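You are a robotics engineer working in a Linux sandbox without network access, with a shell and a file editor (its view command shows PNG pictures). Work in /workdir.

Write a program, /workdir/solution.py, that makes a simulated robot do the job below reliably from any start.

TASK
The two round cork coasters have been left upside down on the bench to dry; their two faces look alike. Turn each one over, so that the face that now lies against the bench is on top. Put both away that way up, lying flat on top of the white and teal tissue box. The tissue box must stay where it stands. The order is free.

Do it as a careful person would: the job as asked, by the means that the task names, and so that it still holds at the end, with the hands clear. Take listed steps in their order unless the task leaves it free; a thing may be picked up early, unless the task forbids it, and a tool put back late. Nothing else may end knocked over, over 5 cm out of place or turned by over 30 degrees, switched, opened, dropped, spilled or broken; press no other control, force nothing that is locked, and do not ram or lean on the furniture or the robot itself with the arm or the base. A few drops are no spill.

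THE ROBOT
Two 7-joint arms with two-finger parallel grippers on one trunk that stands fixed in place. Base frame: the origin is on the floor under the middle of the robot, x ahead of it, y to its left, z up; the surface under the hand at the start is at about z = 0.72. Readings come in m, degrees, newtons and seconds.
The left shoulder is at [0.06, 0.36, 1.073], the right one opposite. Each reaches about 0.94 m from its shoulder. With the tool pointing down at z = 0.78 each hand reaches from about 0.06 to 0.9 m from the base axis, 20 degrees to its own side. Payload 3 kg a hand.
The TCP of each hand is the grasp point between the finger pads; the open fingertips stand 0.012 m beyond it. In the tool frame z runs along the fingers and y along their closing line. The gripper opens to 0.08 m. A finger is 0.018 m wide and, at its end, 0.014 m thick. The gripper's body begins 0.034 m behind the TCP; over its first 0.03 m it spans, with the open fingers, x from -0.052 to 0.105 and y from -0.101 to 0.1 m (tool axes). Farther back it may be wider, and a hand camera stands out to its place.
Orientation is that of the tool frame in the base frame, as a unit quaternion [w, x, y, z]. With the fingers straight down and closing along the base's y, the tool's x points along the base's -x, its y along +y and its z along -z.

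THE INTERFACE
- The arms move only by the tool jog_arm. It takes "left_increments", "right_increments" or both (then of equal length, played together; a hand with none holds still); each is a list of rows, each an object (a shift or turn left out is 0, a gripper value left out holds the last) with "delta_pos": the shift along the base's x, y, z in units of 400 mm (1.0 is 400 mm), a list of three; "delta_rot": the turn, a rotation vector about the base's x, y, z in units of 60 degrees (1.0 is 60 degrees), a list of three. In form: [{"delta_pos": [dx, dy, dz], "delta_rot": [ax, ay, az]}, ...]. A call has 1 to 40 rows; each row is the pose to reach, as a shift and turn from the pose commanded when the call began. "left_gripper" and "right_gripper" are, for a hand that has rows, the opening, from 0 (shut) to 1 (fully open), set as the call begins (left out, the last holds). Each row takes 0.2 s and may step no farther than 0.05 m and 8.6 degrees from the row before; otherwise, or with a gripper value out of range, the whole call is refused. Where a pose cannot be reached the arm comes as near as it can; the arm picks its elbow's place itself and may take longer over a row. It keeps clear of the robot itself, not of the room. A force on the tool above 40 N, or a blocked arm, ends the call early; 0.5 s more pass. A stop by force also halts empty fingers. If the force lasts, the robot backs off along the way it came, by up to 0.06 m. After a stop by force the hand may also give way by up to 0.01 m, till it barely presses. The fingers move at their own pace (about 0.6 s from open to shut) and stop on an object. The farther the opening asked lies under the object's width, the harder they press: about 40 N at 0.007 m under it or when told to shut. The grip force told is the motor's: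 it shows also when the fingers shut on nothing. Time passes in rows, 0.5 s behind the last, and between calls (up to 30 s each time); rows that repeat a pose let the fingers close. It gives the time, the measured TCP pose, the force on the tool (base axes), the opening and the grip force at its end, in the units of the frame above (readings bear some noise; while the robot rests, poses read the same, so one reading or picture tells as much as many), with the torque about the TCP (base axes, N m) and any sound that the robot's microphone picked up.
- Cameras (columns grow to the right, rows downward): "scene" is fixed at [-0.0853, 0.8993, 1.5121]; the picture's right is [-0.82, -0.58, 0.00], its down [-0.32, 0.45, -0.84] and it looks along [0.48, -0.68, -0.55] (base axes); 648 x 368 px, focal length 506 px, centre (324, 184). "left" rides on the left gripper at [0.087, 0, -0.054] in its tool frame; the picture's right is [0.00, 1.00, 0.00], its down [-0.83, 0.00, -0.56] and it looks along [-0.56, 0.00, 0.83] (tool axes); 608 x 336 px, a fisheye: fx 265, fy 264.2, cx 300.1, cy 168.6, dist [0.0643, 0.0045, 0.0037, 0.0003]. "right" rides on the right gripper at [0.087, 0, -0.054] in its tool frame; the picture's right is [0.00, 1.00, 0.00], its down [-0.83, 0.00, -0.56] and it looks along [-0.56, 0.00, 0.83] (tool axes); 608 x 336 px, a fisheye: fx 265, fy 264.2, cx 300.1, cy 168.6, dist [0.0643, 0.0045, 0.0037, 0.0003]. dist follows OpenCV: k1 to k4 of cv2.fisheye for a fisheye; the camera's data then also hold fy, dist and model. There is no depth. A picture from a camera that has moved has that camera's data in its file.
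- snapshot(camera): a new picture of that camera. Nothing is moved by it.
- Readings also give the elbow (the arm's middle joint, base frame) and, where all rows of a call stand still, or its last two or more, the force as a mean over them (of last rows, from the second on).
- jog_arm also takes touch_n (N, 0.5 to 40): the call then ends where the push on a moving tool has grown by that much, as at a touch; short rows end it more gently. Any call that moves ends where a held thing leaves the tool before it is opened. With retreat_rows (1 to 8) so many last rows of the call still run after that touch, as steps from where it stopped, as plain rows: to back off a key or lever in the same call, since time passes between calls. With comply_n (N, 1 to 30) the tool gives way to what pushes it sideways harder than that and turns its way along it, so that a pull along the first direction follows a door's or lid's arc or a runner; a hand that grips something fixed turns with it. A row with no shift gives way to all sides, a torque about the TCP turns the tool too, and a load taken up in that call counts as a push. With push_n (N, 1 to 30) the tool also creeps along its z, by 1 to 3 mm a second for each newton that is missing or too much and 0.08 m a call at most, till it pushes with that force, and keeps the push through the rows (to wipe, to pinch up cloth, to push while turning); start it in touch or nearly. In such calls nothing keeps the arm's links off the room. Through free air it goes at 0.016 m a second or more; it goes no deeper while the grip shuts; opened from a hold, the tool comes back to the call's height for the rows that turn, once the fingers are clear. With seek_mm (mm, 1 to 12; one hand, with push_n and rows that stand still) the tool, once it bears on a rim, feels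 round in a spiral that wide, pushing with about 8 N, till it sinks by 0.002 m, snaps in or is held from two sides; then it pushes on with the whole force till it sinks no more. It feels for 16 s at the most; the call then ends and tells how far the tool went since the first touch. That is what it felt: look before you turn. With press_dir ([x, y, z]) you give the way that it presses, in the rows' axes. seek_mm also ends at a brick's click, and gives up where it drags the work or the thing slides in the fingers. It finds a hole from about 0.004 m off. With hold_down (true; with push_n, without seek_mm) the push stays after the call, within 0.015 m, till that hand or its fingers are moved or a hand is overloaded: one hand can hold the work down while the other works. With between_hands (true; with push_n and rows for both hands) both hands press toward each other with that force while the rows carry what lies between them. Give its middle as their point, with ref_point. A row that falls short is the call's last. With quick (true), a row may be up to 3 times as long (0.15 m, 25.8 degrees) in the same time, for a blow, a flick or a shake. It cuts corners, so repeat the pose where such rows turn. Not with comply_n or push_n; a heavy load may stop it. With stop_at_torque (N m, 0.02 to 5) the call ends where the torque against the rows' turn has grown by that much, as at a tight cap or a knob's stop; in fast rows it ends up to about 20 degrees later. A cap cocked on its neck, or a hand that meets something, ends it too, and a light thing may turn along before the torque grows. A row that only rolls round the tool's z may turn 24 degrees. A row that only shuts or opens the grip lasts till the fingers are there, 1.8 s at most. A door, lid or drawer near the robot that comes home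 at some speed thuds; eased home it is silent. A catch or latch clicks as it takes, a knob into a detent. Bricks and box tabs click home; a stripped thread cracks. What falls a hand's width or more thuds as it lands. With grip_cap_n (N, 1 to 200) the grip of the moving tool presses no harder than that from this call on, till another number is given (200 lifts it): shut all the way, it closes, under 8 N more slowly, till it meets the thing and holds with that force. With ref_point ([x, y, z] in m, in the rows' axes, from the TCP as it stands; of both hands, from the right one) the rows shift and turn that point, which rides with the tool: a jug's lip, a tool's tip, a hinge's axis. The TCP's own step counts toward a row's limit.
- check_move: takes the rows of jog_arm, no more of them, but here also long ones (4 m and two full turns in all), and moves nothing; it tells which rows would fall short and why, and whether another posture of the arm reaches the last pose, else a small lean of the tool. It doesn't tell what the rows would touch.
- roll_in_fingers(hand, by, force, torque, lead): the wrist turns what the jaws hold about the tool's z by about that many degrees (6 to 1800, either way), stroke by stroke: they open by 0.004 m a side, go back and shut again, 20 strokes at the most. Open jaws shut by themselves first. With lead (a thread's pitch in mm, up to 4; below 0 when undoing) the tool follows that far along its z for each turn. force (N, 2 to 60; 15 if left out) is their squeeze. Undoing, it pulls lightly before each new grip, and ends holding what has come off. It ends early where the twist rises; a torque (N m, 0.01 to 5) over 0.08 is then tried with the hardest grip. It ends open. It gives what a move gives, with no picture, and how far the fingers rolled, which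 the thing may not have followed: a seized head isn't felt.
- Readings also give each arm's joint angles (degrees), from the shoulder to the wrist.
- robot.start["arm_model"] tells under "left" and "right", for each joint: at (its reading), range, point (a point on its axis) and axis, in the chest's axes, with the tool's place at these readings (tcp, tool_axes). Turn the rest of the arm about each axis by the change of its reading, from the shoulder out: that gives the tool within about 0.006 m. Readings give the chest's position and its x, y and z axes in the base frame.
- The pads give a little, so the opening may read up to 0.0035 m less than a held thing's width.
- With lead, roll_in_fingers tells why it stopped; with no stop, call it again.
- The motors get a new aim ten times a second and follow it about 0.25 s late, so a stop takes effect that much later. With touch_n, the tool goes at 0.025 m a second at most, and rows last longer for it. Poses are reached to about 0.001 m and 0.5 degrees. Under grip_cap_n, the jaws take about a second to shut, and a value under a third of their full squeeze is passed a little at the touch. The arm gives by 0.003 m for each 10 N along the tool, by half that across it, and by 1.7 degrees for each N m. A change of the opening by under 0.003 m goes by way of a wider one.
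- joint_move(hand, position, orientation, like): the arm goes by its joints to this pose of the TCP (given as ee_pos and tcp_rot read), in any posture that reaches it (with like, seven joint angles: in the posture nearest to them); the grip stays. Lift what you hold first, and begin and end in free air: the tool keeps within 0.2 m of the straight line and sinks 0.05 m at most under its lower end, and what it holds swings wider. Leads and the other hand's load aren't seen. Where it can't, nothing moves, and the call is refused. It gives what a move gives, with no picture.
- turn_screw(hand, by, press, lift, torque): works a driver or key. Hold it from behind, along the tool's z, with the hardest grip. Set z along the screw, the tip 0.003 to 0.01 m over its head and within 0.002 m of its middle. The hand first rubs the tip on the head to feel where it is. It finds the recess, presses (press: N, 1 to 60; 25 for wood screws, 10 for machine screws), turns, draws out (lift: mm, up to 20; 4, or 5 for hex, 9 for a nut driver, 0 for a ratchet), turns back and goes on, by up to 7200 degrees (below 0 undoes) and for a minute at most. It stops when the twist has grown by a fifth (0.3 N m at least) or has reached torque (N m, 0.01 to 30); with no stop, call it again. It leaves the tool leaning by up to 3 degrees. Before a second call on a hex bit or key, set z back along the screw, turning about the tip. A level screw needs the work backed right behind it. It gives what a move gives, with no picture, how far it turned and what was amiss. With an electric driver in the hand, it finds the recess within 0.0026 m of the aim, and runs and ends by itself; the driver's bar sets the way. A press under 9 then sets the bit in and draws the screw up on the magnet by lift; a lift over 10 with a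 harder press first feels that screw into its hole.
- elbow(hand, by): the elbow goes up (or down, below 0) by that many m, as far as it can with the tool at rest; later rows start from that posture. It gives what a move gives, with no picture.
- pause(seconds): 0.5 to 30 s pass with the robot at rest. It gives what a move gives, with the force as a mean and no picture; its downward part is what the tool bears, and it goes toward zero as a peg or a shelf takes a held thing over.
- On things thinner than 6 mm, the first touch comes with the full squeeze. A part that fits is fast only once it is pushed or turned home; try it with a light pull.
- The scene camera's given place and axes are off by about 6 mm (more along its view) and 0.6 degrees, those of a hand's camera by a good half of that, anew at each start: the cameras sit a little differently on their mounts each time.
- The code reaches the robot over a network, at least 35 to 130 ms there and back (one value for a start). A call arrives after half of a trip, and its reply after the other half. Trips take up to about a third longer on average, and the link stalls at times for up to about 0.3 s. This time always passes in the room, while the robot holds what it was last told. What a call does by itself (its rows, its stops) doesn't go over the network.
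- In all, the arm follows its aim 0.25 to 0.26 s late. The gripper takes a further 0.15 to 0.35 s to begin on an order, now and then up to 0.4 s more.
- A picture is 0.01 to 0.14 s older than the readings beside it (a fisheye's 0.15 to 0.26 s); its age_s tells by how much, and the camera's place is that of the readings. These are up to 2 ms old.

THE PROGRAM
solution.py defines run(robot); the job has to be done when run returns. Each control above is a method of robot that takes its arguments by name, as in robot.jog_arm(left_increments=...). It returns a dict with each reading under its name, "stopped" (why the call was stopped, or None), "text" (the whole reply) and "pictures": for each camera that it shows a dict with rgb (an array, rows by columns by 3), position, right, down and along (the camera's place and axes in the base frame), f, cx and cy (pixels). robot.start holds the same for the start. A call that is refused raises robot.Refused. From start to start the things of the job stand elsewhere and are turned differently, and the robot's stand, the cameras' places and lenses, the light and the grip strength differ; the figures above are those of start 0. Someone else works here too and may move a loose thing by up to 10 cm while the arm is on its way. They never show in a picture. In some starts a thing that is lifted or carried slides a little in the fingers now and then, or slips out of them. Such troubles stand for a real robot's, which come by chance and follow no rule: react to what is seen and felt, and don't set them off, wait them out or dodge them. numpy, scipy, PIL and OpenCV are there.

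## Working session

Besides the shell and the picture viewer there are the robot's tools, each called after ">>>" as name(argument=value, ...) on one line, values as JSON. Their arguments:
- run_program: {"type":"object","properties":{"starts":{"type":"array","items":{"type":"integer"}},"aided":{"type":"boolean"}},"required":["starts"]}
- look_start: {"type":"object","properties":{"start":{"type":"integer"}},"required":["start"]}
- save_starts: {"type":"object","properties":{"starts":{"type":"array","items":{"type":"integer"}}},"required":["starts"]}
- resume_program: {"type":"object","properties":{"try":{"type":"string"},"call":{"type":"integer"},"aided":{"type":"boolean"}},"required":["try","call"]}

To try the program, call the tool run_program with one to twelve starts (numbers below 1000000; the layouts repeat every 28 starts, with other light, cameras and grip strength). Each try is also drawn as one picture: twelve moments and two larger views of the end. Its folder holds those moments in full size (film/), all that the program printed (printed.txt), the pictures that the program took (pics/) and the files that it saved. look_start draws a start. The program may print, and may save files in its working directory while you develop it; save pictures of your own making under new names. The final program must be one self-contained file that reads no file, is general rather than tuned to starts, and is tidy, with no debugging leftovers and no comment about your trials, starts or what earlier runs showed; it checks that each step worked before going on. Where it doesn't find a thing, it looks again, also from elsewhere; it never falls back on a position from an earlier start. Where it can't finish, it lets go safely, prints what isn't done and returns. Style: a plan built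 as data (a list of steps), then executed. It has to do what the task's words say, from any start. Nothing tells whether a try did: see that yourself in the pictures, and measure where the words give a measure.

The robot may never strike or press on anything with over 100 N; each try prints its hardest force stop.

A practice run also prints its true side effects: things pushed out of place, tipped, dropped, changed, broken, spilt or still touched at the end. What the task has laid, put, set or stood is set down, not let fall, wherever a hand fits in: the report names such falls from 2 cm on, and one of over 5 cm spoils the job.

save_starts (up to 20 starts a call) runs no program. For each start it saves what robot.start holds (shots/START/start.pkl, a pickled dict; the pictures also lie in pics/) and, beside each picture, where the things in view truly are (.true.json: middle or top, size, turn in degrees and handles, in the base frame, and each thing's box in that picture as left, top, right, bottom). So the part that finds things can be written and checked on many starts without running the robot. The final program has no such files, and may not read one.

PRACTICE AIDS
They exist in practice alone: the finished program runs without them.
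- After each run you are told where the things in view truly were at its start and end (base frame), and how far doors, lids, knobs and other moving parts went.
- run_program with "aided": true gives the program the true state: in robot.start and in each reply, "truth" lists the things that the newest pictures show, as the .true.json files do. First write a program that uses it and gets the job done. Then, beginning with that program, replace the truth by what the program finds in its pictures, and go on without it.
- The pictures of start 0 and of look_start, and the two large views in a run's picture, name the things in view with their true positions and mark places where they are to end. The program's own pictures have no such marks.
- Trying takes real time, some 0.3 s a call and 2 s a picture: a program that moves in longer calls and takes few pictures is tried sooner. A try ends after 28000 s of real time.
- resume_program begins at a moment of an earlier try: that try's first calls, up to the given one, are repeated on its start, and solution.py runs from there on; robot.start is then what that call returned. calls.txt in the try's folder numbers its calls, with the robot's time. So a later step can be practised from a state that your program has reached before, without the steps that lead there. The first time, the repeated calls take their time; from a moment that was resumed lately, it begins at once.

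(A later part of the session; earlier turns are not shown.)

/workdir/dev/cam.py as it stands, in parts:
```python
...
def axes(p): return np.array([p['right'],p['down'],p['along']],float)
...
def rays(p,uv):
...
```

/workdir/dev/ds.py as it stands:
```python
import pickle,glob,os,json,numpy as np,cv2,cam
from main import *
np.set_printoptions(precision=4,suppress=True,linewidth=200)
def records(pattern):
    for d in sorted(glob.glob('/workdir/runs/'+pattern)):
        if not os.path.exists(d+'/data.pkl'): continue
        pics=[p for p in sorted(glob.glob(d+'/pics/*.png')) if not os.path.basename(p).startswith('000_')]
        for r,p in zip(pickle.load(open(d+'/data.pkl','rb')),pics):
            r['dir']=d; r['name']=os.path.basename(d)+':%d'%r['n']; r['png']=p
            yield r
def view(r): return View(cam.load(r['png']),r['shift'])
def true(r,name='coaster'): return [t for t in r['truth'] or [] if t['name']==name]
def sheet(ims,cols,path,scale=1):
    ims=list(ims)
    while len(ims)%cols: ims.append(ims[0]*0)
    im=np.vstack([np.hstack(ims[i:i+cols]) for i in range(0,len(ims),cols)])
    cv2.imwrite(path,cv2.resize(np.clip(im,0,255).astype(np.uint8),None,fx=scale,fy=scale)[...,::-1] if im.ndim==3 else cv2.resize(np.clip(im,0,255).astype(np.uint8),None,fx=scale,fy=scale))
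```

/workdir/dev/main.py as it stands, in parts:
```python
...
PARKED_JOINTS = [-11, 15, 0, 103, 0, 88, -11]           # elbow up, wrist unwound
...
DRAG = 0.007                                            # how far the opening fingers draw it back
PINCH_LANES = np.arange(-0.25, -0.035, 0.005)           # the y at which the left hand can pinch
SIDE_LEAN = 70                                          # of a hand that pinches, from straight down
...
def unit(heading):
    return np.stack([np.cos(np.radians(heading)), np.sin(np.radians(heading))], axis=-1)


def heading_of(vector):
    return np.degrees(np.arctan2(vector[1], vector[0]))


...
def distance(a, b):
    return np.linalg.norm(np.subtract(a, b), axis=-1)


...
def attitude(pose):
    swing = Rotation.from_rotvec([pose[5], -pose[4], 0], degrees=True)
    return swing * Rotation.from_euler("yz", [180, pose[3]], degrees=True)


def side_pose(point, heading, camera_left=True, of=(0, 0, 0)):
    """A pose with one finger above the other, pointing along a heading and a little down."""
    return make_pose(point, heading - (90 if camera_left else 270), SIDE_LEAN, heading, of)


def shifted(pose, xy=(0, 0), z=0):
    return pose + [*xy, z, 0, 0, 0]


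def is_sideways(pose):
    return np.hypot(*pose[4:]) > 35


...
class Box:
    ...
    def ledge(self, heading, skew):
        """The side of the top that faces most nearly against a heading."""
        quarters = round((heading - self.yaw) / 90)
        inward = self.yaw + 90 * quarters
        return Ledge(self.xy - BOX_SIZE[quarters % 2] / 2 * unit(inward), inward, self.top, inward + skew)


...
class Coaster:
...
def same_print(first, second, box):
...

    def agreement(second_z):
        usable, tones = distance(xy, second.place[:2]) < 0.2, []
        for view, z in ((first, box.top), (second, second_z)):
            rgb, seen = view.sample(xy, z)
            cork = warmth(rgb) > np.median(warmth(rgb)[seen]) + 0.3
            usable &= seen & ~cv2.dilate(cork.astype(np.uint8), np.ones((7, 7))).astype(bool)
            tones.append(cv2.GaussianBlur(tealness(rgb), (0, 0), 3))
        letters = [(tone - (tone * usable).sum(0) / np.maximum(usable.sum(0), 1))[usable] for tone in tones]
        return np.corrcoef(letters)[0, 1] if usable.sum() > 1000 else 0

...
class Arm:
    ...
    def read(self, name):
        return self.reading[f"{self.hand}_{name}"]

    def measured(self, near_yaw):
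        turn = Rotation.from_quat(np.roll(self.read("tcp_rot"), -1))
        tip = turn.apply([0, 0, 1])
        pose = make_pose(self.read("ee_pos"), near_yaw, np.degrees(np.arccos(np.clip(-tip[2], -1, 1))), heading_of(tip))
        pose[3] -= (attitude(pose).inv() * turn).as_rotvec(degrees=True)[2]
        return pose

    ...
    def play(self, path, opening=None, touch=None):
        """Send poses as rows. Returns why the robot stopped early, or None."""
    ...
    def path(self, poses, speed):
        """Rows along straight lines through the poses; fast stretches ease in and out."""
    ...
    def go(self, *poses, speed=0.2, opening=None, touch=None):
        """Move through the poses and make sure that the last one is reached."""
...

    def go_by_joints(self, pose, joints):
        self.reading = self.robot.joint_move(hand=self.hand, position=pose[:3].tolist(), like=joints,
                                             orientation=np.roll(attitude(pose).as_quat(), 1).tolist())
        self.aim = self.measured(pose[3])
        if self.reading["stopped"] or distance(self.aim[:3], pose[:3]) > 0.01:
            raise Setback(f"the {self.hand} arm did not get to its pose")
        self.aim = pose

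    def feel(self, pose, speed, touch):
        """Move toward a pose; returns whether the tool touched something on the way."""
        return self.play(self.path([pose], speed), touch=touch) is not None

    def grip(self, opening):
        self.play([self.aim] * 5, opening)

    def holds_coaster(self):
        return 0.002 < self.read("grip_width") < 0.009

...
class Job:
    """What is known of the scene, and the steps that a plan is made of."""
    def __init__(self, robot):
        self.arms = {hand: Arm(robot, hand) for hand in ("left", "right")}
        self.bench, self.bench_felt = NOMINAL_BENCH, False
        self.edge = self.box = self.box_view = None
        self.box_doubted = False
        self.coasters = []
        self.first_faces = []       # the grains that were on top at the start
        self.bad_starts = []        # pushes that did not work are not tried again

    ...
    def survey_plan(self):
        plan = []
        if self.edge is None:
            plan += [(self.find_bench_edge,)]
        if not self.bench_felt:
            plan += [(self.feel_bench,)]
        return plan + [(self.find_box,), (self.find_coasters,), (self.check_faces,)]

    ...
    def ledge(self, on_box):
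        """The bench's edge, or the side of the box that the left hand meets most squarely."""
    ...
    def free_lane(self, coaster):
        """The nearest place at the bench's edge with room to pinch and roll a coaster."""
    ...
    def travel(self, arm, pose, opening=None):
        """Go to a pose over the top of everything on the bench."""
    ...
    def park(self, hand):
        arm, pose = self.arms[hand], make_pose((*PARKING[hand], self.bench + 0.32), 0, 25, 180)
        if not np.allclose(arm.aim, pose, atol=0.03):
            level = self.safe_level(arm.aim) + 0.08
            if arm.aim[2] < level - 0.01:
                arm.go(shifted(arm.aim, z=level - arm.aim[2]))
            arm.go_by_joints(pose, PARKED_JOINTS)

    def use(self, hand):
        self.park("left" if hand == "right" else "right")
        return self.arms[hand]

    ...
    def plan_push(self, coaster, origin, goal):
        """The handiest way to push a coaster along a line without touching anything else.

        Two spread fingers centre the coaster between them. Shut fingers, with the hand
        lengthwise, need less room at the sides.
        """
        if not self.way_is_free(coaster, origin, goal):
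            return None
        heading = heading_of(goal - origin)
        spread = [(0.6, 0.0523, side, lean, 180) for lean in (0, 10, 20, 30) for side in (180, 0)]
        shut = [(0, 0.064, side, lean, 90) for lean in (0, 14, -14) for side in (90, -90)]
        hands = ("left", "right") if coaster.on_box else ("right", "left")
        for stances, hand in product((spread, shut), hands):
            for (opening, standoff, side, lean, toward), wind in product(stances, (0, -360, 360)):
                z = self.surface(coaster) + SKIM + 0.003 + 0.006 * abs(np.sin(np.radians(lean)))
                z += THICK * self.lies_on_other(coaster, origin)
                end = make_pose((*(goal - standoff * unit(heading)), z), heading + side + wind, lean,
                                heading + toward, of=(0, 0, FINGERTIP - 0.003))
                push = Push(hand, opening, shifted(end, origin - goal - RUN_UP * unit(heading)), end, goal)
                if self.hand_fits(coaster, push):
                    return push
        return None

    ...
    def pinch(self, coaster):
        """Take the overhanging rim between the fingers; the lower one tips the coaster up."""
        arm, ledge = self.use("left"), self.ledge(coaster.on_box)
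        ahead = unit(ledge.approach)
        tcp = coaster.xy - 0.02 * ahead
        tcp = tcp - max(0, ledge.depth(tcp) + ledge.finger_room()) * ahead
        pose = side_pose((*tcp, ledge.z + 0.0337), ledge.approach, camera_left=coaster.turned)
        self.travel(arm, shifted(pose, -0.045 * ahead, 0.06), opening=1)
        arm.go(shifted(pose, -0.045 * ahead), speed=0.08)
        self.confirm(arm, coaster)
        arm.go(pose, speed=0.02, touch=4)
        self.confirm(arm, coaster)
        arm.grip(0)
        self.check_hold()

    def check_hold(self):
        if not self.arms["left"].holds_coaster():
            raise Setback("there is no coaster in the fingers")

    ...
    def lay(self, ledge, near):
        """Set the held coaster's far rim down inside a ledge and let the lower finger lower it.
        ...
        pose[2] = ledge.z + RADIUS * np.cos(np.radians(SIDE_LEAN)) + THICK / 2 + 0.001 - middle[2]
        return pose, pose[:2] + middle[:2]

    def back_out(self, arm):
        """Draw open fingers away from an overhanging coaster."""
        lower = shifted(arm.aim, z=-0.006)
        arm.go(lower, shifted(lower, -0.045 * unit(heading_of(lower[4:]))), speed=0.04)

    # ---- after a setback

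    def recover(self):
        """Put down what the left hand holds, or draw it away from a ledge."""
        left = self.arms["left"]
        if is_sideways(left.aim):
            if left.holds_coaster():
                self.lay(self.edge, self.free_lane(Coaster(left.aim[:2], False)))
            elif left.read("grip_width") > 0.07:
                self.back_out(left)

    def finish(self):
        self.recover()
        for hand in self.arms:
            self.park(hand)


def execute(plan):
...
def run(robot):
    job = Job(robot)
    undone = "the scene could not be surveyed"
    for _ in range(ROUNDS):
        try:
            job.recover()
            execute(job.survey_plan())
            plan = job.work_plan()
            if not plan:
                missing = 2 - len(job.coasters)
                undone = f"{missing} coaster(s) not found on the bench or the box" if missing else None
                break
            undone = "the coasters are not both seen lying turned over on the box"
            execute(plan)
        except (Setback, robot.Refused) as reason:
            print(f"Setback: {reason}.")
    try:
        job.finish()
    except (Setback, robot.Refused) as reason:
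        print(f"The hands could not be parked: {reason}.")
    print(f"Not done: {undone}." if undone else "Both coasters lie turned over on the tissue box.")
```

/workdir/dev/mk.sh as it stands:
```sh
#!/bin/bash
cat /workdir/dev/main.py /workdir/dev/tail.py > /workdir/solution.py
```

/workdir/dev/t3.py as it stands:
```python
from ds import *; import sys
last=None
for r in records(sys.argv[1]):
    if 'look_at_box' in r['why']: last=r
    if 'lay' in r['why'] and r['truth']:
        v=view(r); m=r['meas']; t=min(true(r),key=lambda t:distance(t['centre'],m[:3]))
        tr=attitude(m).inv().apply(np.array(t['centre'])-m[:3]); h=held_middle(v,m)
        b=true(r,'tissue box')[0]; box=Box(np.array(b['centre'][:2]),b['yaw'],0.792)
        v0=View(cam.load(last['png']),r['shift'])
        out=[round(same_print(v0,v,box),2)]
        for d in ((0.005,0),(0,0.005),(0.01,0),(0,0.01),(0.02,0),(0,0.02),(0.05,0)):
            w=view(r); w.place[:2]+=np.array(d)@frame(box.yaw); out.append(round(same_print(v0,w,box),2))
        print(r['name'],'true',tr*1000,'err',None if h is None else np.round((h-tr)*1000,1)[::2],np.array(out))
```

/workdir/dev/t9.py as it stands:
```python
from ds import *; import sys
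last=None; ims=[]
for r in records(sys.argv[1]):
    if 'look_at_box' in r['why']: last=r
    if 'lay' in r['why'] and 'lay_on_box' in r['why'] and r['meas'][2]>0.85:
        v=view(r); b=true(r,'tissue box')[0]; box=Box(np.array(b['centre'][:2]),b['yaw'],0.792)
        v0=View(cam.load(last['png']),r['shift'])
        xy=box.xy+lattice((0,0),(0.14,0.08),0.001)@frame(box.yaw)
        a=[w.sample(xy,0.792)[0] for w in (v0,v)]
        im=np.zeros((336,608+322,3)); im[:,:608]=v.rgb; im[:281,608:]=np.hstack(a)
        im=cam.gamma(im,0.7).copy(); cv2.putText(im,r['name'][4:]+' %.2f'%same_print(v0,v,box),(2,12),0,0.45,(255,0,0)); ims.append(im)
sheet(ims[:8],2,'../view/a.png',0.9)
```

View /workdir/view/a.png

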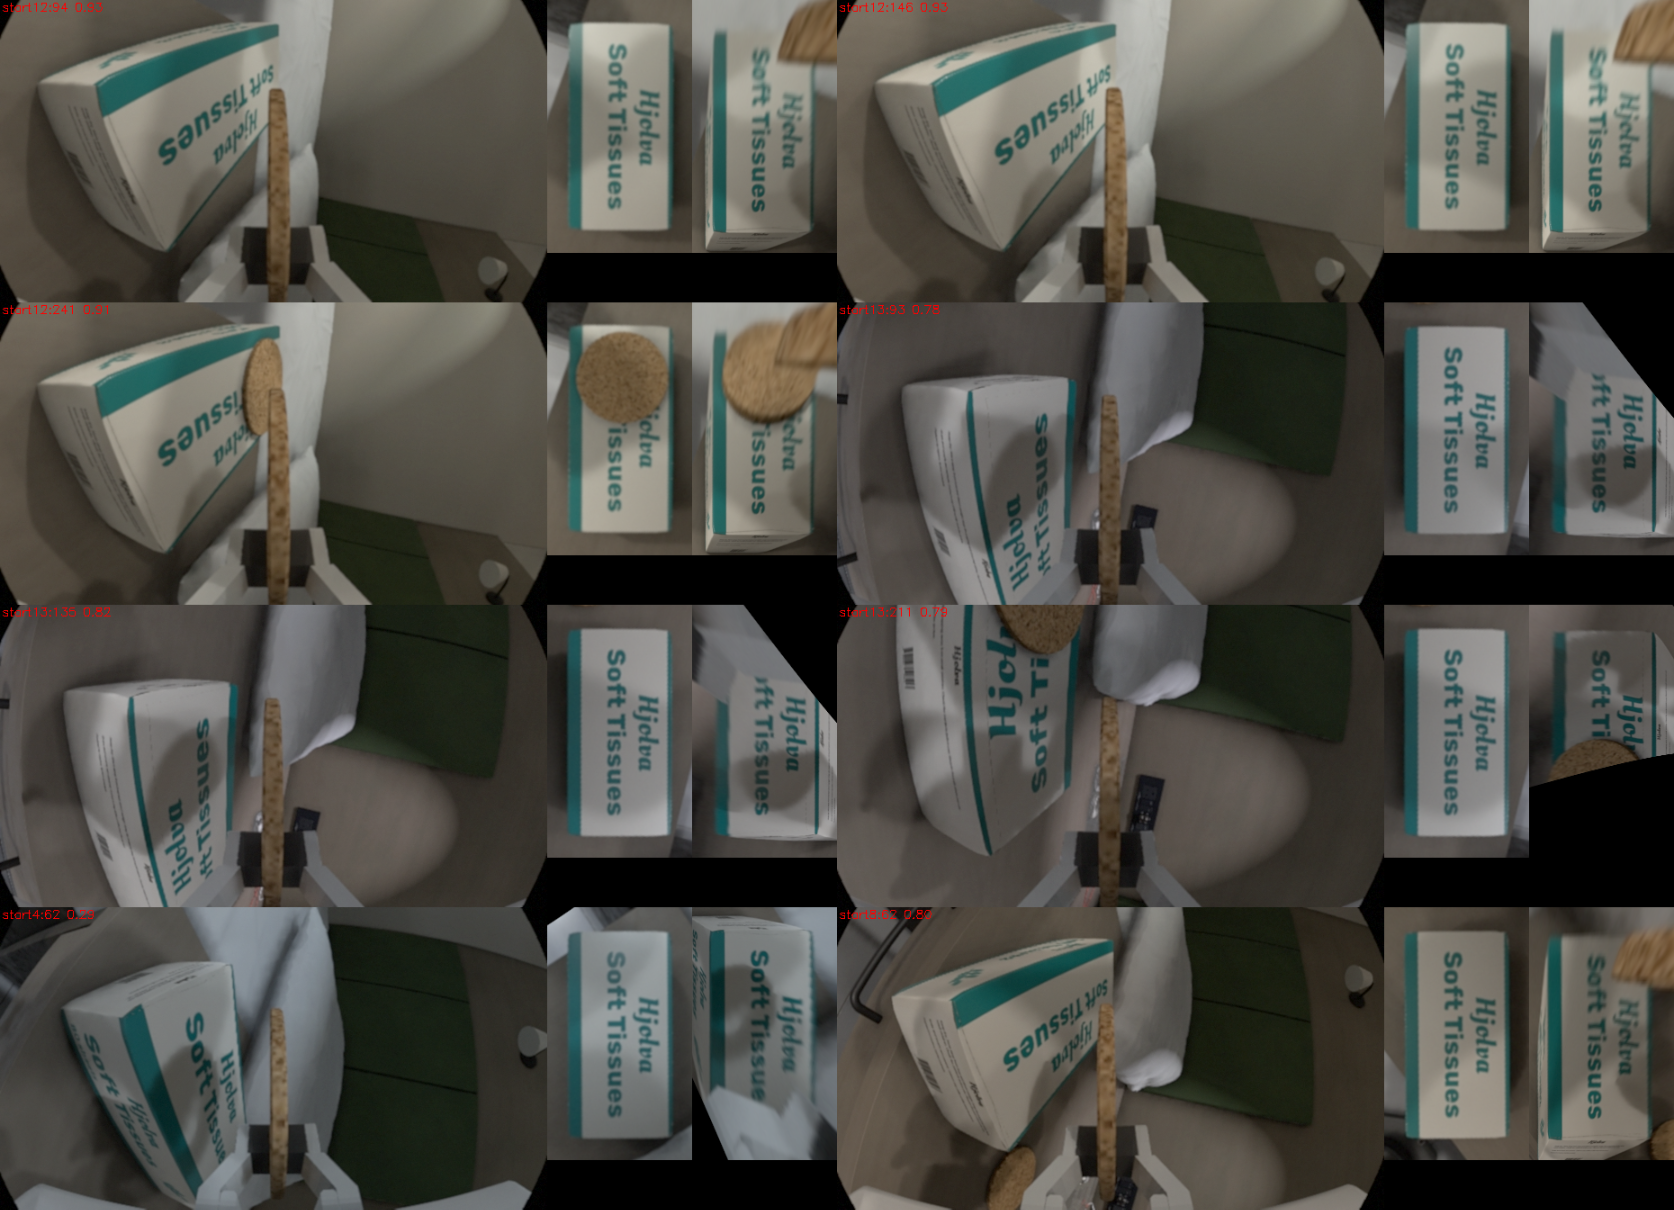

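```bash
cd /workdir/dev; python - <<'E'
s=open('main.py').read()
def rep(a,b,n=1):
    global s
    assert s.count(a)==n,(a,s.count(a))
    s=s.replace(a,b)
rep('''
    def agreement(second_z):
        usable, tones = distance(xy, second.place[:2]) < 0.2, []
''','''    rays = (np.dstack([xy, np.full(xy.shape[:2], box.top)]) - second.place) @ second.axes.T
    behind_fingers = (rays[..., 1] > 0.24 * rays[..., 2]) & (np.abs(rays[..., 0]) < 0.55 * rays[..., 2])

    def agreement(second_z):
        usable, tones = (distance(xy, second.place[:2]) < 0.2) & ~behind_fingers, []
''')
rep('0.003 + 0.006 * abs(np.sin(np.radians(lean)))','0.003 + 0.009 * abs(np.sin(np.radians(lean)))')
rep('''        arm.grip(0)
        self.check_hold()
''','''        arm.grip(0)
        self.pinched = coaster
        self.check_hold()
''')
rep('''self.edge = self.box = self.box_view = None''','''self.edge = self.box = self.box_view = self.pinched = None''')
rep('''        if is_sideways(left.aim):
            if left.holds_coaster():
                self.lay(self.edge, self.free_lane(Coaster(left.aim[:2], False)))
            elif left.read("grip_width") > 0.07:
                self.back_out(left)
''','''        if is_sideways(left.aim) and left.holds_coaster():
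            self.lay(self.edge, self.free_lane(self.pinched))
        elif is_sideways(left.aim) and left.read("grip_width") > 0.07:
            self.back_out(left)
''')
rep('''        arm.go(lower, shifted(lower, -0.045 * unit(heading_of(lower[4:]))), speed=0.04)
''','''        arm.play(arm.path([lower, shifted(lower, -0.045 * unit(heading_of(lower[4:])))], 0.04))
''')
open('main.py','w').write(s)
E
python t9.py '015*'; python t3.py '01[1245]*' 2>/dev/null | sed 's/true.*\] \[/[/' | awk '{printf "%s %s %s | ", $1,$2,$3; if (NR%4==0) print ""}'
cat main.py > ../solution.py; cat >> ../solution.py <<'E'

def run(robot):
    job = Job(robot); left = job.use("left"); job.box = Box(np.array([0.515, 0.356]), -33, 0.792)
    for cam_left in (False, True):
        for y in (0.02, -0.04, -0.16, -0.18, -0.2, -0.22, -0.24):
            pose = side_pose((0.374, y, 0.72 + 0.028), 0, cam_left)
            try:
                job.travel(left, shifted(pose, (-0.045, 0), 0.06), opening=1)
                left.go(shifted(pose, (-0.045, 0)), speed=0.08)
                left.go(pose, speed=0.04)
                print(cam_left, y, 'ok', np.round(left.read('joint angles')))
            except Setback as e:
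                print(cam_left, y, e, left.aim[:3], [l for l in left.reading['text'].split('\n') if 'reach' in l], np.round(left.read('joint angles')))
            job.park('left')
E
```

```text
011_start0:63 [ 0.82 | 011_start0:116 [ 0.74 | 011_start11:60 [ 0.87 | 011_start11:140 [ 0.87 | 
012_start21:63 [ 0.94 | 012_start21:124 [ 0.84 | 012_start23:63 [0.89 0.78 | 012_start23:116 [0.89 0.77 | 
012_start6:63 [0.83 0.79 | 012_start6:116 [0.82 0.77 | 012_start8:63 [0.64 0.65 | 012_start8:151 [ 0.82 | 
014_start12:69 [ 0.76 | 014_start12:157 [ 0.62 | 014_start13:63 [ 0.8 | 014_start14:77 [0.83 0.81 | 
014_start14:130 [0.55 0.52 | 014_start19:78 [0.85 0.83 | 014_start19:132 [0.82 0.83 | 014_start25:69 [ 0.88 | 
014_start25:122 [ 0.89 | 014_start8:63 [0.88 0.85 | 015_start12:94 [0.93 0.78 | 015_start12:98 [0 0 | 
015_start12:146 [ 0.93 | 015_start12:148 [ 0.79 | 015_start12:241 [0.91 0.78 | 015_start12:243 [ 0.72 | 
015_start13:93 [ 0.6 | 015_start13:96 [0 0 | 015_start13:135 [ 0.66 | 015_start13:137 [ 0.82 | 
015_start13:211 [ 0.77 | 015_start13:213 [ 0.72 | 015_start4:62 [0.71 0.67 | 015_start4:65 [0 0 | 
015_start8:62 [ 0.81 | 015_start8:65 [0 0 | 015_start8:96 [ 0.89 | 015_start8:98 [0.55 0.52 | 
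015_start8:168 [ 0.81 | 015_start8:170 [0.42 0.4 | 
```

>>> run_program(starts=[4], aided=true)

```text
start 4: the program crashed; ended at 124 s after 31 calls; force stops 0; side effects: none; picture: runs/016_start4/film.png
truly, at the start (base frame, m): coaster middle [0.587, -0.009, 0.723], turned -90.0 degrees; tissue box middle [0.515, 0.356, 0.756], turned -33.0 degrees; coaster middle [0.582, -0.13, 0.723], turned -90.0 degrees; room key middle [0.765, -0.25, 0.721], turned -90.0 degrees; left bench drawer middle [0.594, 0.198, 0.593], slid to 0.0 (shut 0.0, open 0.36); right bench drawer middle [0.594, -0.399, 0.593], slid to 0.0 (shut 0.0, open 0.36); coiled ivory cable small plug middle [0.843, -0.034, 0.732], turned -177.0 degrees; left white pillow middle [0.875, 0.561, 0.792]; coiled ivory cable middle [0.867, -0.018, 0.727]
truly, at the end (base frame, m): coaster middle [0.587, -0.009, 0.723], turned -90.0 degrees; tissue box middle [0.515, 0.356, 0.756], turned -33.0 degrees; coaster middle [0.582, -0.13, 0.723], turned -90.0 degrees; room key middle [0.765, -0.25, 0.721], turned -90.0 degrees
truly, parts that move: left bench drawer slides from 0 (shut) to 360 (open) mm: 0 at the start, 0 to 0 on the way, 0 at the end; right bench drawer slides from 0 (shut) to 360 (open) mm: 0 at the start, 0 to 0 on the way, 0 at the end
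False 0.02 ok [  41.   39.   22.  140. -119.   80.  -99.]
False -0.04 ok [  43.   44.   25.  131. -116.   81. -105.]
False -0.16 ok [  54.   51.   21.  111. -108.   78. -115.]
False -0.18 ok [  56.   52.   20.  107. -107.   77. -117.]
False -0.2 ok [  57.   54.   19.  103. -106.   76. -119.]
Traceback (most recent call last):
  File "solution.py", line 994, in run
    job.park('left')
    ~~~~~~~~^^^^^^^^
  File "solution.py", line 616, in park
    arm.go(shifted(arm.aim, z=level - arm.aim[2]))
    ~~~~~~^^^^^^^^^^^^^^^^^^^^^^^^^^^^^^^^^^^^^^^^
  File "solution.py", line 478, in go
    raise Setback(f"the {self.hand} arm was stopped ({stopped})")
<run_path>.Setback: the left arm was stopped (out of reach)
```

```bash
cd /workdir/dev; python - <<'E'
s=open('main.py').read()
def rep(a,b,n=1):
    global s
    assert s.count(a)==n,(a,s.count(a))
    s=s.replace(a,b)
rep('''                arm.go(shifted(arm.aim, z=level - arm.aim[2]))
''','''                arm.attempt(shifted(arm.aim, z=level - arm.aim[2]))
''')
rep('''    def go_by_joints(self, pose, joints):''','''    def attempt(self, *poses, speed=0.2):
        """Move through the poses as far as the arm gets."""
        self.play(self.path(poses, speed))

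    def go_by_joints(self, pose, joints):''')
rep('''        arm.play(arm.path([lower, shifted(lower, -0.045 * unit(heading_of(lower[4:])))], 0.04))
''','''        arm.attempt(lower, shifted(lower, -0.045 * unit(heading_of(lower[4:]))), speed=0.04)
''')
rep('''    # ---- after a setback

    def recover(self):
        """Put down what the left hand holds, or draw it away from a ledge."""
''','''    def clear_hands(self):
        """Put down what the left hand holds, or draw it away from a ledge, and park both hands."""
''')
rep('''
    def finish(self):
        self.recover()
        for hand in self.arms:
            self.park(hand)
''','''        for hand in sorted(self.arms, key=lambda name: self.arms[name].aim[2]):
            self.park(hand)
''')
rep('''            job.recover()
''','')
rep('job.finish()','job.clear_hands()')
rep('''        plan = []
        if self.edge is None:''','''        plan = [(self.clear_hands,)]
        if self.edge is None:''')
open('main.py','w').write(s)
E
cat main.py > ../solution.py; cat >> ../solution.py <<'E'

def run(robot):
    job = Job(robot); job.clear_hands(); left = job.use("left"); job.box = Box(np.array([0.515, 0.356]), -33, 0.792)
    for cam_left, ys in ((False, (-0.2, -0.22, -0.24)), (True, (0.02, -0.04, -0.16, -0.18, -0.2, -0.22))):
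        for y in ys:
            pose = side_pose((0.374, y, 0.72 + 0.028), 0, cam_left)
            try:
                job.travel(left, shifted(pose, (-0.045, 0), 0.06), opening=1)
                left.go(shifted(pose, (-0.045, 0)), speed=0.08)
                left.go(pose, speed=0.04)
                print(cam_left, y, 'ok', np.round(left.read('joint angles')))
                job.back_out(left); print('  backed', left.reading['stopped'], left.aim[:3])
            except Setback as e:
                print(cam_left, y, e, left.aim[:3], [l for l in left.reading['text'].split('\n') if 'reach' in l], np.round(left.read('joint angles')))
            try: job.park('left')
            except Exception as e: print('park', e)
E
```

```text
(no output)
```

>>> run_program(starts=[4], aided=true)

```text
start 4: the program ran to its end; ended at 200 s after 62 calls; force stops 0; side effects: none; picture: runs/017_start4/film.png
truly, at the start (base frame, m): coaster middle [0.587, -0.009, 0.723], turned -90.0 degrees; tissue box middle [0.515, 0.356, 0.756], turned -33.0 degrees; coaster middle [0.582, -0.13, 0.723], turned -90.0 degrees; room key middle [0.765, -0.25, 0.721], turned -90.0 degrees; left bench drawer middle [0.594, 0.198, 0.593], slid to 0.0 (shut 0.0, open 0.36); right bench drawer middle [0.594, -0.399, 0.593], slid to 0.0 (shut 0.0, open 0.36); coiled ivory cable small plug middle [0.843, -0.034, 0.732], turned -177.0 degrees; left white pillow middle [0.875, 0.561, 0.792]; coiled ivory cable middle [0.867, -0.018, 0.727]
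truly, at the end (base frame, m): coaster middle [0.587, -0.009, 0.723], turned -90.0 degrees; tissue box middle [0.515, 0.356, 0.756], turned -33.0 degrees; coaster middle [0.582, -0.13, 0.723], turned -90.0 degrees; room key middle [0.765, -0.25, 0.721], turned -90.0 degrees
truly, parts that move: left bench drawer slides from 0 (shut) to 360 (open) mm: 0 at the start, 0 to 0 on the way, 0 at the end; right bench drawer slides from 0 (shut) to 360 (open) mm: 0 at the start, 0 to 0 on the way, 0 at the end
False -0.2 ok [  57.   54.   20.  103. -106.   77. -119.]
  backed None [ 0.329 -0.2    0.742]
False -0.22 ok [  58.   56.   19.   98. -105.   77. -121.]
  backed None [ 0.329 -0.22   0.742]
False -0.24 the left arm was stopped (out of reach) [ 0.3537 -0.2035  0.9094] ['left hand out of reach, approached as far as the arm can: row 17 (row 17: the arm would meet the other arm; short by 0.013 m and 7.0 degrees)'] [  52.   30.   26.  114.  -91.   69. -110.]
True 0.02 ok [  38.   40.   25.  141. -120.   82.   80.]
  backed None [0.329 0.02  0.742]
True -0.04 ok [  46.   42.   22.  131. -115.   79.   76.]
  backed None [ 0.329 -0.04   0.742]
True -0.16 ok [  58.   50.   17.  111. -106.   76.   66.]
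  backed None [ 0.329 -0.16   0.742]
True -0.18 ok [  60.   51.   15.  107. -105.   74.   63.]
  backed None [ 0.329 -0.18   0.742]
True -0.2 ok [  62.   53.   14.  103. -103.   74.   62.]
  backed None [ 0.329 -0.2    0.742]
True -0.22 ok [  63.   55.   14.   99. -102.   73.   59.]
  backed None [ 0.329 -0.22   0.742]
park it found no way there; nothing moved
```

```bash
cd /workdir/dev; python - <<'E'
s=open('main.py').read()
def rep(a,b,n=1):
    global s
    assert s.count(a)==n,(a,s.count(a))
    s=s.replace(a,b)
a=s.index('    def go_by_joints'); b=s.index('    def feel(self')
s=s[:a]+'''    def go_by_joints(self, pose, joints):
        """Go to a pose in the posture nearest to the joint angles; returns whether it got there."""
        try:
            self.reading = self.robot.joint_move(hand=self.hand, position=pose[:3].tolist(), like=joints,
                                                 orientation=np.roll(attitude(pose).as_quat(), 1).tolist())
        except self.robot.Refused:
            return False
        now = self.measured(pose[3])
        arrived = not self.reading["stopped"] and distance(now[:3], pose[:3]) < 0.01
        self.aim = pose if arrived else now
        return arrived

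'''+s[b:]
rep('''            arm.go_by_joints(pose, PARKED_JOINTS)
''','''            if not arm.go_by_joints(pose, PARKED_JOINTS):
                self.travel(arm, pose)
''')
rep('PINCH_LANES = np.arange(-0.25, -0.035, 0.005) ','PINCH_LANES = np.arange(-0.19, -0.005, 0.005) ')
open('main.py','w').write(s)
E
./mk.sh
```

```text
(no output)
```

>>> run_program(starts=[29,30,31,32,33,35,43,44,45,46,48,54], aided=true)

```text
start 29: the program ran to its end; ended at 438 s after 178 calls; force stops 0; side effects: none; picture: runs/018_start29/film.png
truly, at the start (base frame, m): coaster middle [0.637, -0.009, 0.723], turned -90.0 degrees; tissue box middle [0.581, 0.408, 0.756], turned -76.0 degrees; coaster middle [0.632, -0.13, 0.723], turned -90.0 degrees; room key middle [0.815, -0.25, 0.721], turned -90.0 degrees; left bench drawer middle [0.644, 0.198, 0.593], slid to 0.0 (shut 0.0, open 0.36); right bench drawer middle [0.644, -0.399, 0.593], slid to 0.0 (shut 0.0, open 0.36); coiled ivory cable small plug middle [0.893, -0.035, 0.732], turned -177.0 degrees
truly, at the end (base frame, m): coaster middle [0.594, 0.355, 0.795], turned 139.0 degrees; tissue box middle [0.581, 0.408, 0.756], turned -76.0 degrees; coaster middle [0.568, 0.463, 0.795], turned -169.0 degrees; room key middle [0.815, -0.25, 0.721], turned -90.0 degrees; left white pillow middle [0.926, 0.561, 0.792]
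truly, parts that move: left bench drawer slides from 0 (shut) to 360 (open) mm: 0 at the start, 0 to 0 on the way, 0 at the end; right bench drawer slides from 0 (shut) to 360 (open) mm: 0 at the start, 0 to 0 on the way, 0 at the end
Setback: the left arm was stopped (stopped in row 3 (left hand): the held thing left the tool; the commanded pose is now the measured one).
Both coasters lie turned over on the tissue box.
time 438.2 calls 178

start 30: the program ran to its end; ended at 348 s after 142 calls; force stops 0; side effects: none; picture: runs/018_start30/film.png
truly, at the start (base frame, m): coaster middle [0.687, -0.009, 0.723], turned -90.0 degrees; tissue box middle [0.605, 0.364, 0.756], turned 36.0 degrees; coaster middle [0.682, -0.13, 0.723], turned -90.0 degrees; room key middle [0.865, -0.25, 0.721], turned -90.0 degrees; coiled ivory cable small plug middle [0.943, -0.035, 0.732], turned -177.0 degrees; right bench drawer middle [0.694, -0.399, 0.593], slid to 0.0 (shut 0.0, open 0.36); left bench drawer middle [0.694, 0.198, 0.593], slid to 0.0 (shut 0.0, open 0.36)
truly, at the end (base frame, m): coaster middle [0.56, 0.331, 0.795], turned 126.0 degrees; tissue box middle [0.605, 0.364, 0.756], turned 36.0 degrees; coaster middle [0.65, 0.398, 0.795], turned 127.0 degrees
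truly, parts that move: right bench drawer slides from 0 (shut) to 360 (open) mm: 0 at the start, 0 to 0 on the way, 0 at the end; left bench drawer slides from 0 (shut) to 360 (open) mm: 0 at the start, 0 to 0 on the way, 0 at the end
Both coasters lie turned over on the tissue box.
time 347.6 calls 142

start 31: the program ran to its end; ended at 353 s after 146 calls; force stops 0; side effects: none; picture: runs/018_start31/film.png
truly, at the start (base frame, m): coaster middle [0.637, -0.009, 0.723], turned -90.0 degrees; tissue box middle [0.579, 0.328, 0.756], turned -83.0 degrees; coaster middle [0.632, -0.13, 0.723], turned -90.0 degrees; room key middle [0.815, -0.25, 0.721], turned -90.0 degrees; left bench drawer middle [0.644, 0.198, 0.593], slid to 0.0 (shut 0.0, open 0.36); coiled ivory cable small plug middle [0.893, -0.035, 0.732], turned -177.0 degrees; coiled ivory cable middle [0.917, -0.018, 0.727]; coiled ivory cable wide plug middle [0.936, -0.027, 0.735], turned -162.0 degrees; front left coiled white cable wide plug middle [0.901, 0.05, 0.735], turned 25.0 degrees; clear organiser box middle [0.947, -0.02, 0.733], turned -90.0 degrees; front left coiled white cable middle [0.919, 0.045, 0.727]; back middle coiled white cable wide plug middle [0.965, -0.02, 0.734], turned 30.0 degrees
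truly, at the end (base frame, m): coaster middle [0.586, 0.273, 0.795], turned -175.0 degrees; tissue box middle [0.579, 0.328, 0.756], turned -83.0 degrees; coaster middle [0.573, 0.384, 0.795], turned -175.0 degrees; room key middle [0.815, -0.25, 0.721], turned -90.0 degrees; left white pillow middle [0.926, 0.561, 0.792]
truly, parts that move: left bench drawer slides from 0 (shut) to 360 (open) mm: 0 at the start, 0 to 0 on the way, 0 at the end; right bench drawer slides from 0 (shut) to 360 (open) mm: 0 at the start, 0 to 0 on the way, 0 at the end
Both coasters lie turned over on the tissue box.
time 352.7 calls 146

start 32: the program ran to its end; ended at 356 s after 142 calls; force stops 0; side effects: none; picture: runs/018_start32/film.png
truly, at the start (base frame, m): coaster middle [0.587, -0.009, 0.723], turned -90.0 degrees; tissue box middle [0.515, 0.356, 0.756], turned -33.0 degrees; coaster middle [0.582, -0.13, 0.723], turned -90.0 degrees; room key middle [0.765, -0.25, 0.721], turned -90.0 degrees; coiled ivory cable small plug middle [0.843, -0.035, 0.732], turned -177.0 degrees; right bench drawer middle [0.594, -0.399, 0.593], slid to 0.0 (shut 0.0, open 0.36)
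truly, at the end (base frame, m): coaster middle [0.561, 0.327, 0.795], turned 145.0 degrees; tissue box middle [0.515, 0.356, 0.756], turned -33.0 degrees; coaster middle [0.468, 0.388, 0.795], turned 150.0 degrees; left white pillow middle [0.876, 0.561, 0.792]; room key middle [0.765, -0.25, 0.721], turned -90.0 degrees
truly, parts that move: right bench drawer slides from 0 (shut) to 360 (open) mm: 0 at the start, 0 to 0 on the way, 0 at the end; left bench drawer slides from 0 (shut) to 360 (open) mm: 0 at the start, 0 to 0 on the way, 0 at the end; organiser box lid turns from 0 (shut) to 200 (open) degrees: 188.4 at the start, 188.4 to 188.4 on the way, 188.4 at the end
Both coasters lie turned over on the tissue box.
time 356.2 calls 142

start 33: the program ran to its end; ended at 348 s after 144 calls; force stops 0; side effects: none; picture: runs/018_start33/film.png
truly, at the start (base frame, m): coaster middle [0.587, 0.041, 0.723], turned -90.0 degrees; tissue box middle [0.465, 0.435, 0.756], turned -63.0 degrees; coaster middle [0.582, -0.08, 0.723], turned -90.0 degrees; room key middle [0.765, -0.2, 0.721], turned -90.0 degrees; coiled ivory cable small plug middle [0.843, 0.015, 0.732], turned -177.0 degrees; coiled ivory cable middle [0.867, 0.032, 0.727]; front left coiled white cable wide plug middle [0.851, 0.1, 0.735], turned 25.0 degrees; coiled ivory cable wide plug middle [0.886, 0.023, 0.735], turned -162.0 degrees; front left coiled white cable middle [0.869, 0.095, 0.727]; clear organiser box middle [0.897, 0.03, 0.733], turned -90.0 degrees; front left coiled white cable small plug middle [0.88, 0.116, 0.733], turned 40.0 degrees; back middle coiled white cable wide plug middle [0.915, 0.03, 0.734], turned 30.0 degrees; back left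 coiled white cable small plug middle [0.912, 0.107, 0.735], turned 137.0 degrees; back middle coiled white cable middle [0.932, 0.027, 0.727]
truly, at the end (base frame, m): coaster middle [0.492, 0.385, 0.795], turned -154.0 degrees; tissue box middle [0.465, 0.435, 0.756], turned -63.0 degrees; coaster middle [0.441, 0.484, 0.795], turned -156.0 degrees; left white pillow middle [0.876, 0.611, 0.792]
truly, parts that move: right bench drawer slides from 0 (shut) to 360 (open) mm: 0 at the start, 0 to 0 on the way, 0 at the end; left bench drawer slides from 0 (shut) to 360 (open) mm: 0 at the start, 0 to 0 on the way, 0 at the end
Both coasters lie turned over on the tissue box.
time 348.1 calls 144

start 35: the program ran to its end; ended at 348 s after 142 calls; force stops 0; side effects: none; picture: runs/018_start35/film.png
truly, at the start (base frame, m): coaster middle [0.637, -0.009, 0.723], turned -90.0 degrees; tissue box middle [0.536, 0.289, 0.756], turned 62.0 degrees; coaster middle [0.632, -0.13, 0.723], turned -90.0 degrees; left bench drawer middle [0.644, 0.198, 0.593], slid to 0.0 (shut 0.0, open 0.36); room key middle [0.815, -0.25, 0.721], turned -90.0 degrees; right bench drawer middle [0.644, -0.399, 0.593], slid to 0.0 (shut 0.0, open 0.36); left white pillow middle [0.925, 0.561, 0.792]
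truly, at the end (base frame, m): coaster middle [0.51, 0.239, 0.795], turned 151.0 degrees; tissue box middle [0.536, 0.289, 0.756], turned 62.0 degrees; coaster middle [0.562, 0.338, 0.795], turned 153.0 degrees; room key middle [0.815, -0.25, 0.721], turned -90.0 degrees
truly, parts that move: left bench drawer slides from 0 (shut) to 360 (open) mm: 0 at the start, 0 to 0 on the way, 0 at the end; right bench drawer slides from 0 (shut) to 360 (open) mm: 0 at the start, 0 to 0 on the way, 0 at the end
Both coasters lie turned over on the tissue box.
time 347.7 calls 142

start 43: the program ran to its end; ended at 454 s after 185 calls; force stops 0; side effects: none; picture: runs/018_start43/film.png
truly, at the start (base frame, m): coaster middle [0.637, -0.009, 0.723], turned -90.0 degrees; tissue box middle [0.587, 0.343, 0.756], turned -103.0 degrees; coaster middle [0.632, -0.13, 0.723], turned -90.0 degrees; room key middle [0.815, -0.25, 0.721], turned -90.0 degrees; left bench drawer middle [0.644, 0.198, 0.593], slid to 0.0 (shut 0.0, open 0.36); coiled ivory cable small plug middle [0.893, -0.035, 0.732], turned -177.0 degrees; coiled ivory cable middle [0.917, -0.018, 0.727]; coiled ivory cable wide plug middle [0.936, -0.027, 0.735], turned -162.0 degrees
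truly, at the end (base frame, m): coaster middle [0.575, 0.289, 0.795], turned 114.0 degrees; tissue box middle [0.587, 0.343, 0.756], turned -103.0 degrees; coaster middle [0.599, 0.399, 0.795], turned 167.0 degrees; room key middle [0.815, -0.25, 0.721], turned -90.0 degrees; left white pillow middle [0.926, 0.561, 0.792]
truly, parts that move: left bench drawer slides from 0 (shut) to 360 (open) mm: 0 at the start, 0 to 0 on the way, 0 at the end; right bench drawer slides from 0 (shut) to 360 (open) mm: 0 at the start, 0 to 0 on the way, 0 at the end; organiser box lid turns from 0 (shut) to 200 (open) degrees: 188.4 at the start, 188.4 to 188.4 on the way, 188.4 at the end
Setback: the left arm was stopped (stopped in row 12 (left hand): the held thing left the tool; the commanded pose is now the measured one).
Both coasters lie turned over on the tissue box.
time 454.2 calls 185

start 44: the program ran to its end; ended at 386 s after 166 calls; force stops 0; side effects: none; picture: runs/018_start44/film.png
truly, at the start (base frame, m): coaster middle [0.637, -0.009, 0.723], turned -90.0 degrees; tissue box middle [0.561, 0.393, 0.756], turned -175.0 degrees; coaster middle [0.632, -0.13, 0.723], turned -90.0 degrees; room key middle [0.815, -0.25, 0.721], turned -90.0 degrees; coiled ivory cable small plug middle [0.893, -0.035, 0.732], turned -177.0 degrees; left bench drawer middle [0.644, 0.198, 0.593], slid to 0.0 (shut 0.0, open 0.36); coiled ivory cable middle [0.917, -0.018, 0.727]; front left coiled white cable wide plug middle [0.901, 0.05, 0.735], turned 25.0 degrees; coiled ivory cable wide plug middle [0.936, -0.027, 0.735], turned -162.0 degrees; front left coiled white cable middle [0.919, 0.045, 0.727]; clear organiser box middle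 [0.947, -0.02, 0.733], turned -90.0 degrees
truly, at the end (base frame, m): coaster middle [0.505, 0.388, 0.795], turned -173.0 degrees; tissue box middle [0.561, 0.393, 0.756], turned -175.0 degrees; coaster middle [0.616, 0.396, 0.795], turned -174.0 degrees; room key middle [0.815, -0.25, 0.721], turned -90.0 degrees; left white pillow middle [0.926, 0.561, 0.792]
truly, parts that move: left bench drawer slides from 0 (shut) to 360 (open) mm: 0 at the start, 0 to 0 on the way, 0 at the end; right bench drawer slides from 0 (shut) to 360 (open) mm: 0 at the start, 0 to 0 on the way, 0 at the end
Setback: a coaster has been moved.
Both coasters lie turned over on the tissue box.
time 385.6 calls 166

start 45: the program ran to its end; ended at 433 s after 177 calls; force stops 0; side effects: none; picture: runs/018_start45/film.png
truly, at the start (base frame, m): coaster middle [0.637, -0.009, 0.723], turned -90.0 degrees; tissue box middle [0.536, 0.266, 0.756], turned -168.0 degrees; coaster middle [0.632, -0.13, 0.723], turned -90.0 degrees; room key middle [0.815, -0.25, 0.721], turned -90.0 degrees; coiled ivory cable small plug middle [0.893, -0.035, 0.732], turned -177.0 degrees; right bench drawer middle [0.644, -0.399, 0.593], slid to 0.0 (shut 0.0, open 0.36); coiled ivory cable middle [0.917, -0.018, 0.727]; coiled ivory cable wide plug middle [0.936, -0.027, 0.735], turned -162.0 degrees; front left coiled white cable wide plug middle [0.901, 0.05, 0.735], turned 25.0 degrees; clear organiser box middle [0.947, -0.02, 0.733], turned -90.0 degrees; left bench drawer middle [0.644, 0.198, 0.593], slid to 0.0 (shut 0.0, open 0.36); front left coiled white cable middle [0.919, 0.045, 0.727]; back middle coiled white cable wide plug middle [0.965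, -0.02, 0.734], turned 30.0 degrees
truly, at the end (base frame, m): coaster middle [0.48, 0.254, 0.795], turned -165.0 degrees; tissue box middle [0.536, 0.266, 0.756], turned -168.0 degrees; coaster middle [0.591, 0.276, 0.795], turned 120.0 degrees; room key middle [0.815, -0.25, 0.721], turned -90.0 degrees; left white pillow middle [0.926, 0.561, 0.792]
truly, parts that move: right bench drawer slides from 0 (shut) to 360 (open) mm: 0 at the start, 0 to 0 on the way, 0 at the end; left bench drawer slides from 0 (shut) to 360 (open) mm: 0 at the start, 0 to 0 on the way, 0 at the end; organiser box lid turns from 0 (shut) to 200 (open) degrees: 188.4 at the start, 188.4 to 188.4 on the way, 188.4 at the end
Setback: the left arm was stopped (stopped in row 13 (left hand): the held thing left the tool; the commanded pose is now the measured one).
Both coasters lie turned over on the tissue box.
time 433.2 calls 177

start 46: the program ran to its end; ended at 438 s after 174 calls; force stops 0; side effects: none; picture: runs/018_start46/film.png
truly, at the start (base frame, m): coaster middle [0.687, -0.009, 0.723], turned -90.0 degrees; tissue box middle [0.591, 0.208, 0.756], turned 24.0 degrees; coaster middle [0.682, -0.13, 0.723], turned -90.0 degrees; room key middle [0.865, -0.25, 0.721], turned -90.0 degrees; right bench drawer middle [0.694, -0.399, 0.593], slid to 0.0 (shut 0.0, open 0.36)
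truly, at the end (base frame, m): coaster middle [0.54, 0.186, 0.795], turned 114.0 degrees; tissue box middle [0.591, 0.208, 0.756], turned 24.0 degrees; coaster middle [0.643, 0.233, 0.795], turned 40.0 degrees
truly, parts that move: right bench drawer slides from 0 (shut) to 360 (open) mm: 0 at the start, 0 to 0 on the way, 0 at the end; left bench drawer slides from 0 (shut) to 360 (open) mm: 0 at the start, 0 to 0 on the way, 0 at the end
Setback: the left arm was stopped (stopped in row 1 (left hand): the held thing left the tool; the commanded pose is now the measured one).
Both coasters lie turned over on the tissue box.
time 438.0 calls 174

start 48: the program ran to its end; ended at 382 s after 156 calls; force stops 0; side effects: none; picture: runs/018_start48/film.png
truly, at the start (base frame, m): coaster middle [0.687, 0.041, 0.723], turned -90.0 degrees; tissue box middle [0.632, 0.317, 0.756], turned 124.0 degrees; coaster middle [0.682, -0.08, 0.723], turned -90.0 degrees; room key middle [0.865, -0.2, 0.721], turned -90.0 degrees; left bench drawer middle [0.694, 0.248, 0.593], slid to 0.0 (shut 0.0, open 0.36); right bench drawer middle [0.694, -0.349, 0.593], slid to 0.0 (shut 0.0, open 0.36)
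truly, at the end (base frame, m): coaster middle [0.662, 0.271, 0.795], turned 124.0 degrees; tissue box middle [0.632, 0.317, 0.756], turned 124.0 degrees; coaster middle [0.598, 0.363, 0.795], turned 127.0 degrees
truly, parts that move: left bench drawer slides from 0 (shut) to 360 (open) mm: 0 at the start, 0 to 0 on the way, 0 at the end; right bench drawer slides from 0 (shut) to 360 (open) mm: 0 at the start, 0 to 0 on the way, 0 at the end
Setback: a coaster has been moved.
Both coasters lie turned over on the tissue box.
time 382.0 calls 156

start 54: the program ran to its end; ended at 352 s after 142 calls; force stops 0; side effects: none; picture: runs/018_start54/film.png
truly, at the start (base frame, m): coaster middle [0.637, -0.009, 0.723], turned -90.0 degrees; tissue box middle [0.549, 0.298, 0.756], turned -147.0 degrees; coaster middle [0.632, -0.13, 0.723], turned -90.0 degrees; room key middle [0.815, -0.25, 0.721], turned -90.0 degrees; left bench drawer middle [0.644, 0.198, 0.593], slid to 0.0 (shut 0.0, open 0.36); coiled ivory cable small plug middle [0.893, -0.035, 0.732], turned -177.0 degrees; coiled ivory cable middle [0.917, -0.018, 0.727]; coiled ivory cable wide plug middle [0.936, -0.027, 0.735], turned -162.0 degrees; front left coiled white cable wide plug middle [0.901, 0.05, 0.735], turned 25.0 degrees; clear organiser box middle [0.947, -0.02, 0.733], turned -90.0 degrees; front left coiled white cable middle [0.919, 0.045, 0.727]; back middle coiled white cable wide plug middle [0.965, -0.02, 0.734], turned 30.0 degrees
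truly, at the end (base frame, m): coaster middle [0.501, 0.266, 0.795], turned 121.0 degrees; tissue box middle [0.549, 0.298, 0.756], turned -147.0 degrees; coaster middle [0.596, 0.327, 0.795], turned 120.0 degrees; left white pillow middle [0.926, 0.561, 0.792]; room key middle [0.815, -0.25, 0.721], turned -90.0 degrees
truly, parts that move: left bench drawer slides from 0 (shut) to 360 (open) mm: 0 at the start, 0 to 0 on the way, 0 at the end; right bench drawer slides from 0 (shut) to 360 (open) mm: 0 at the start, 0 to 0 on the way, 0 at the end
Both coasters lie turned over on the tissue box.
time 351.9 calls 142
```

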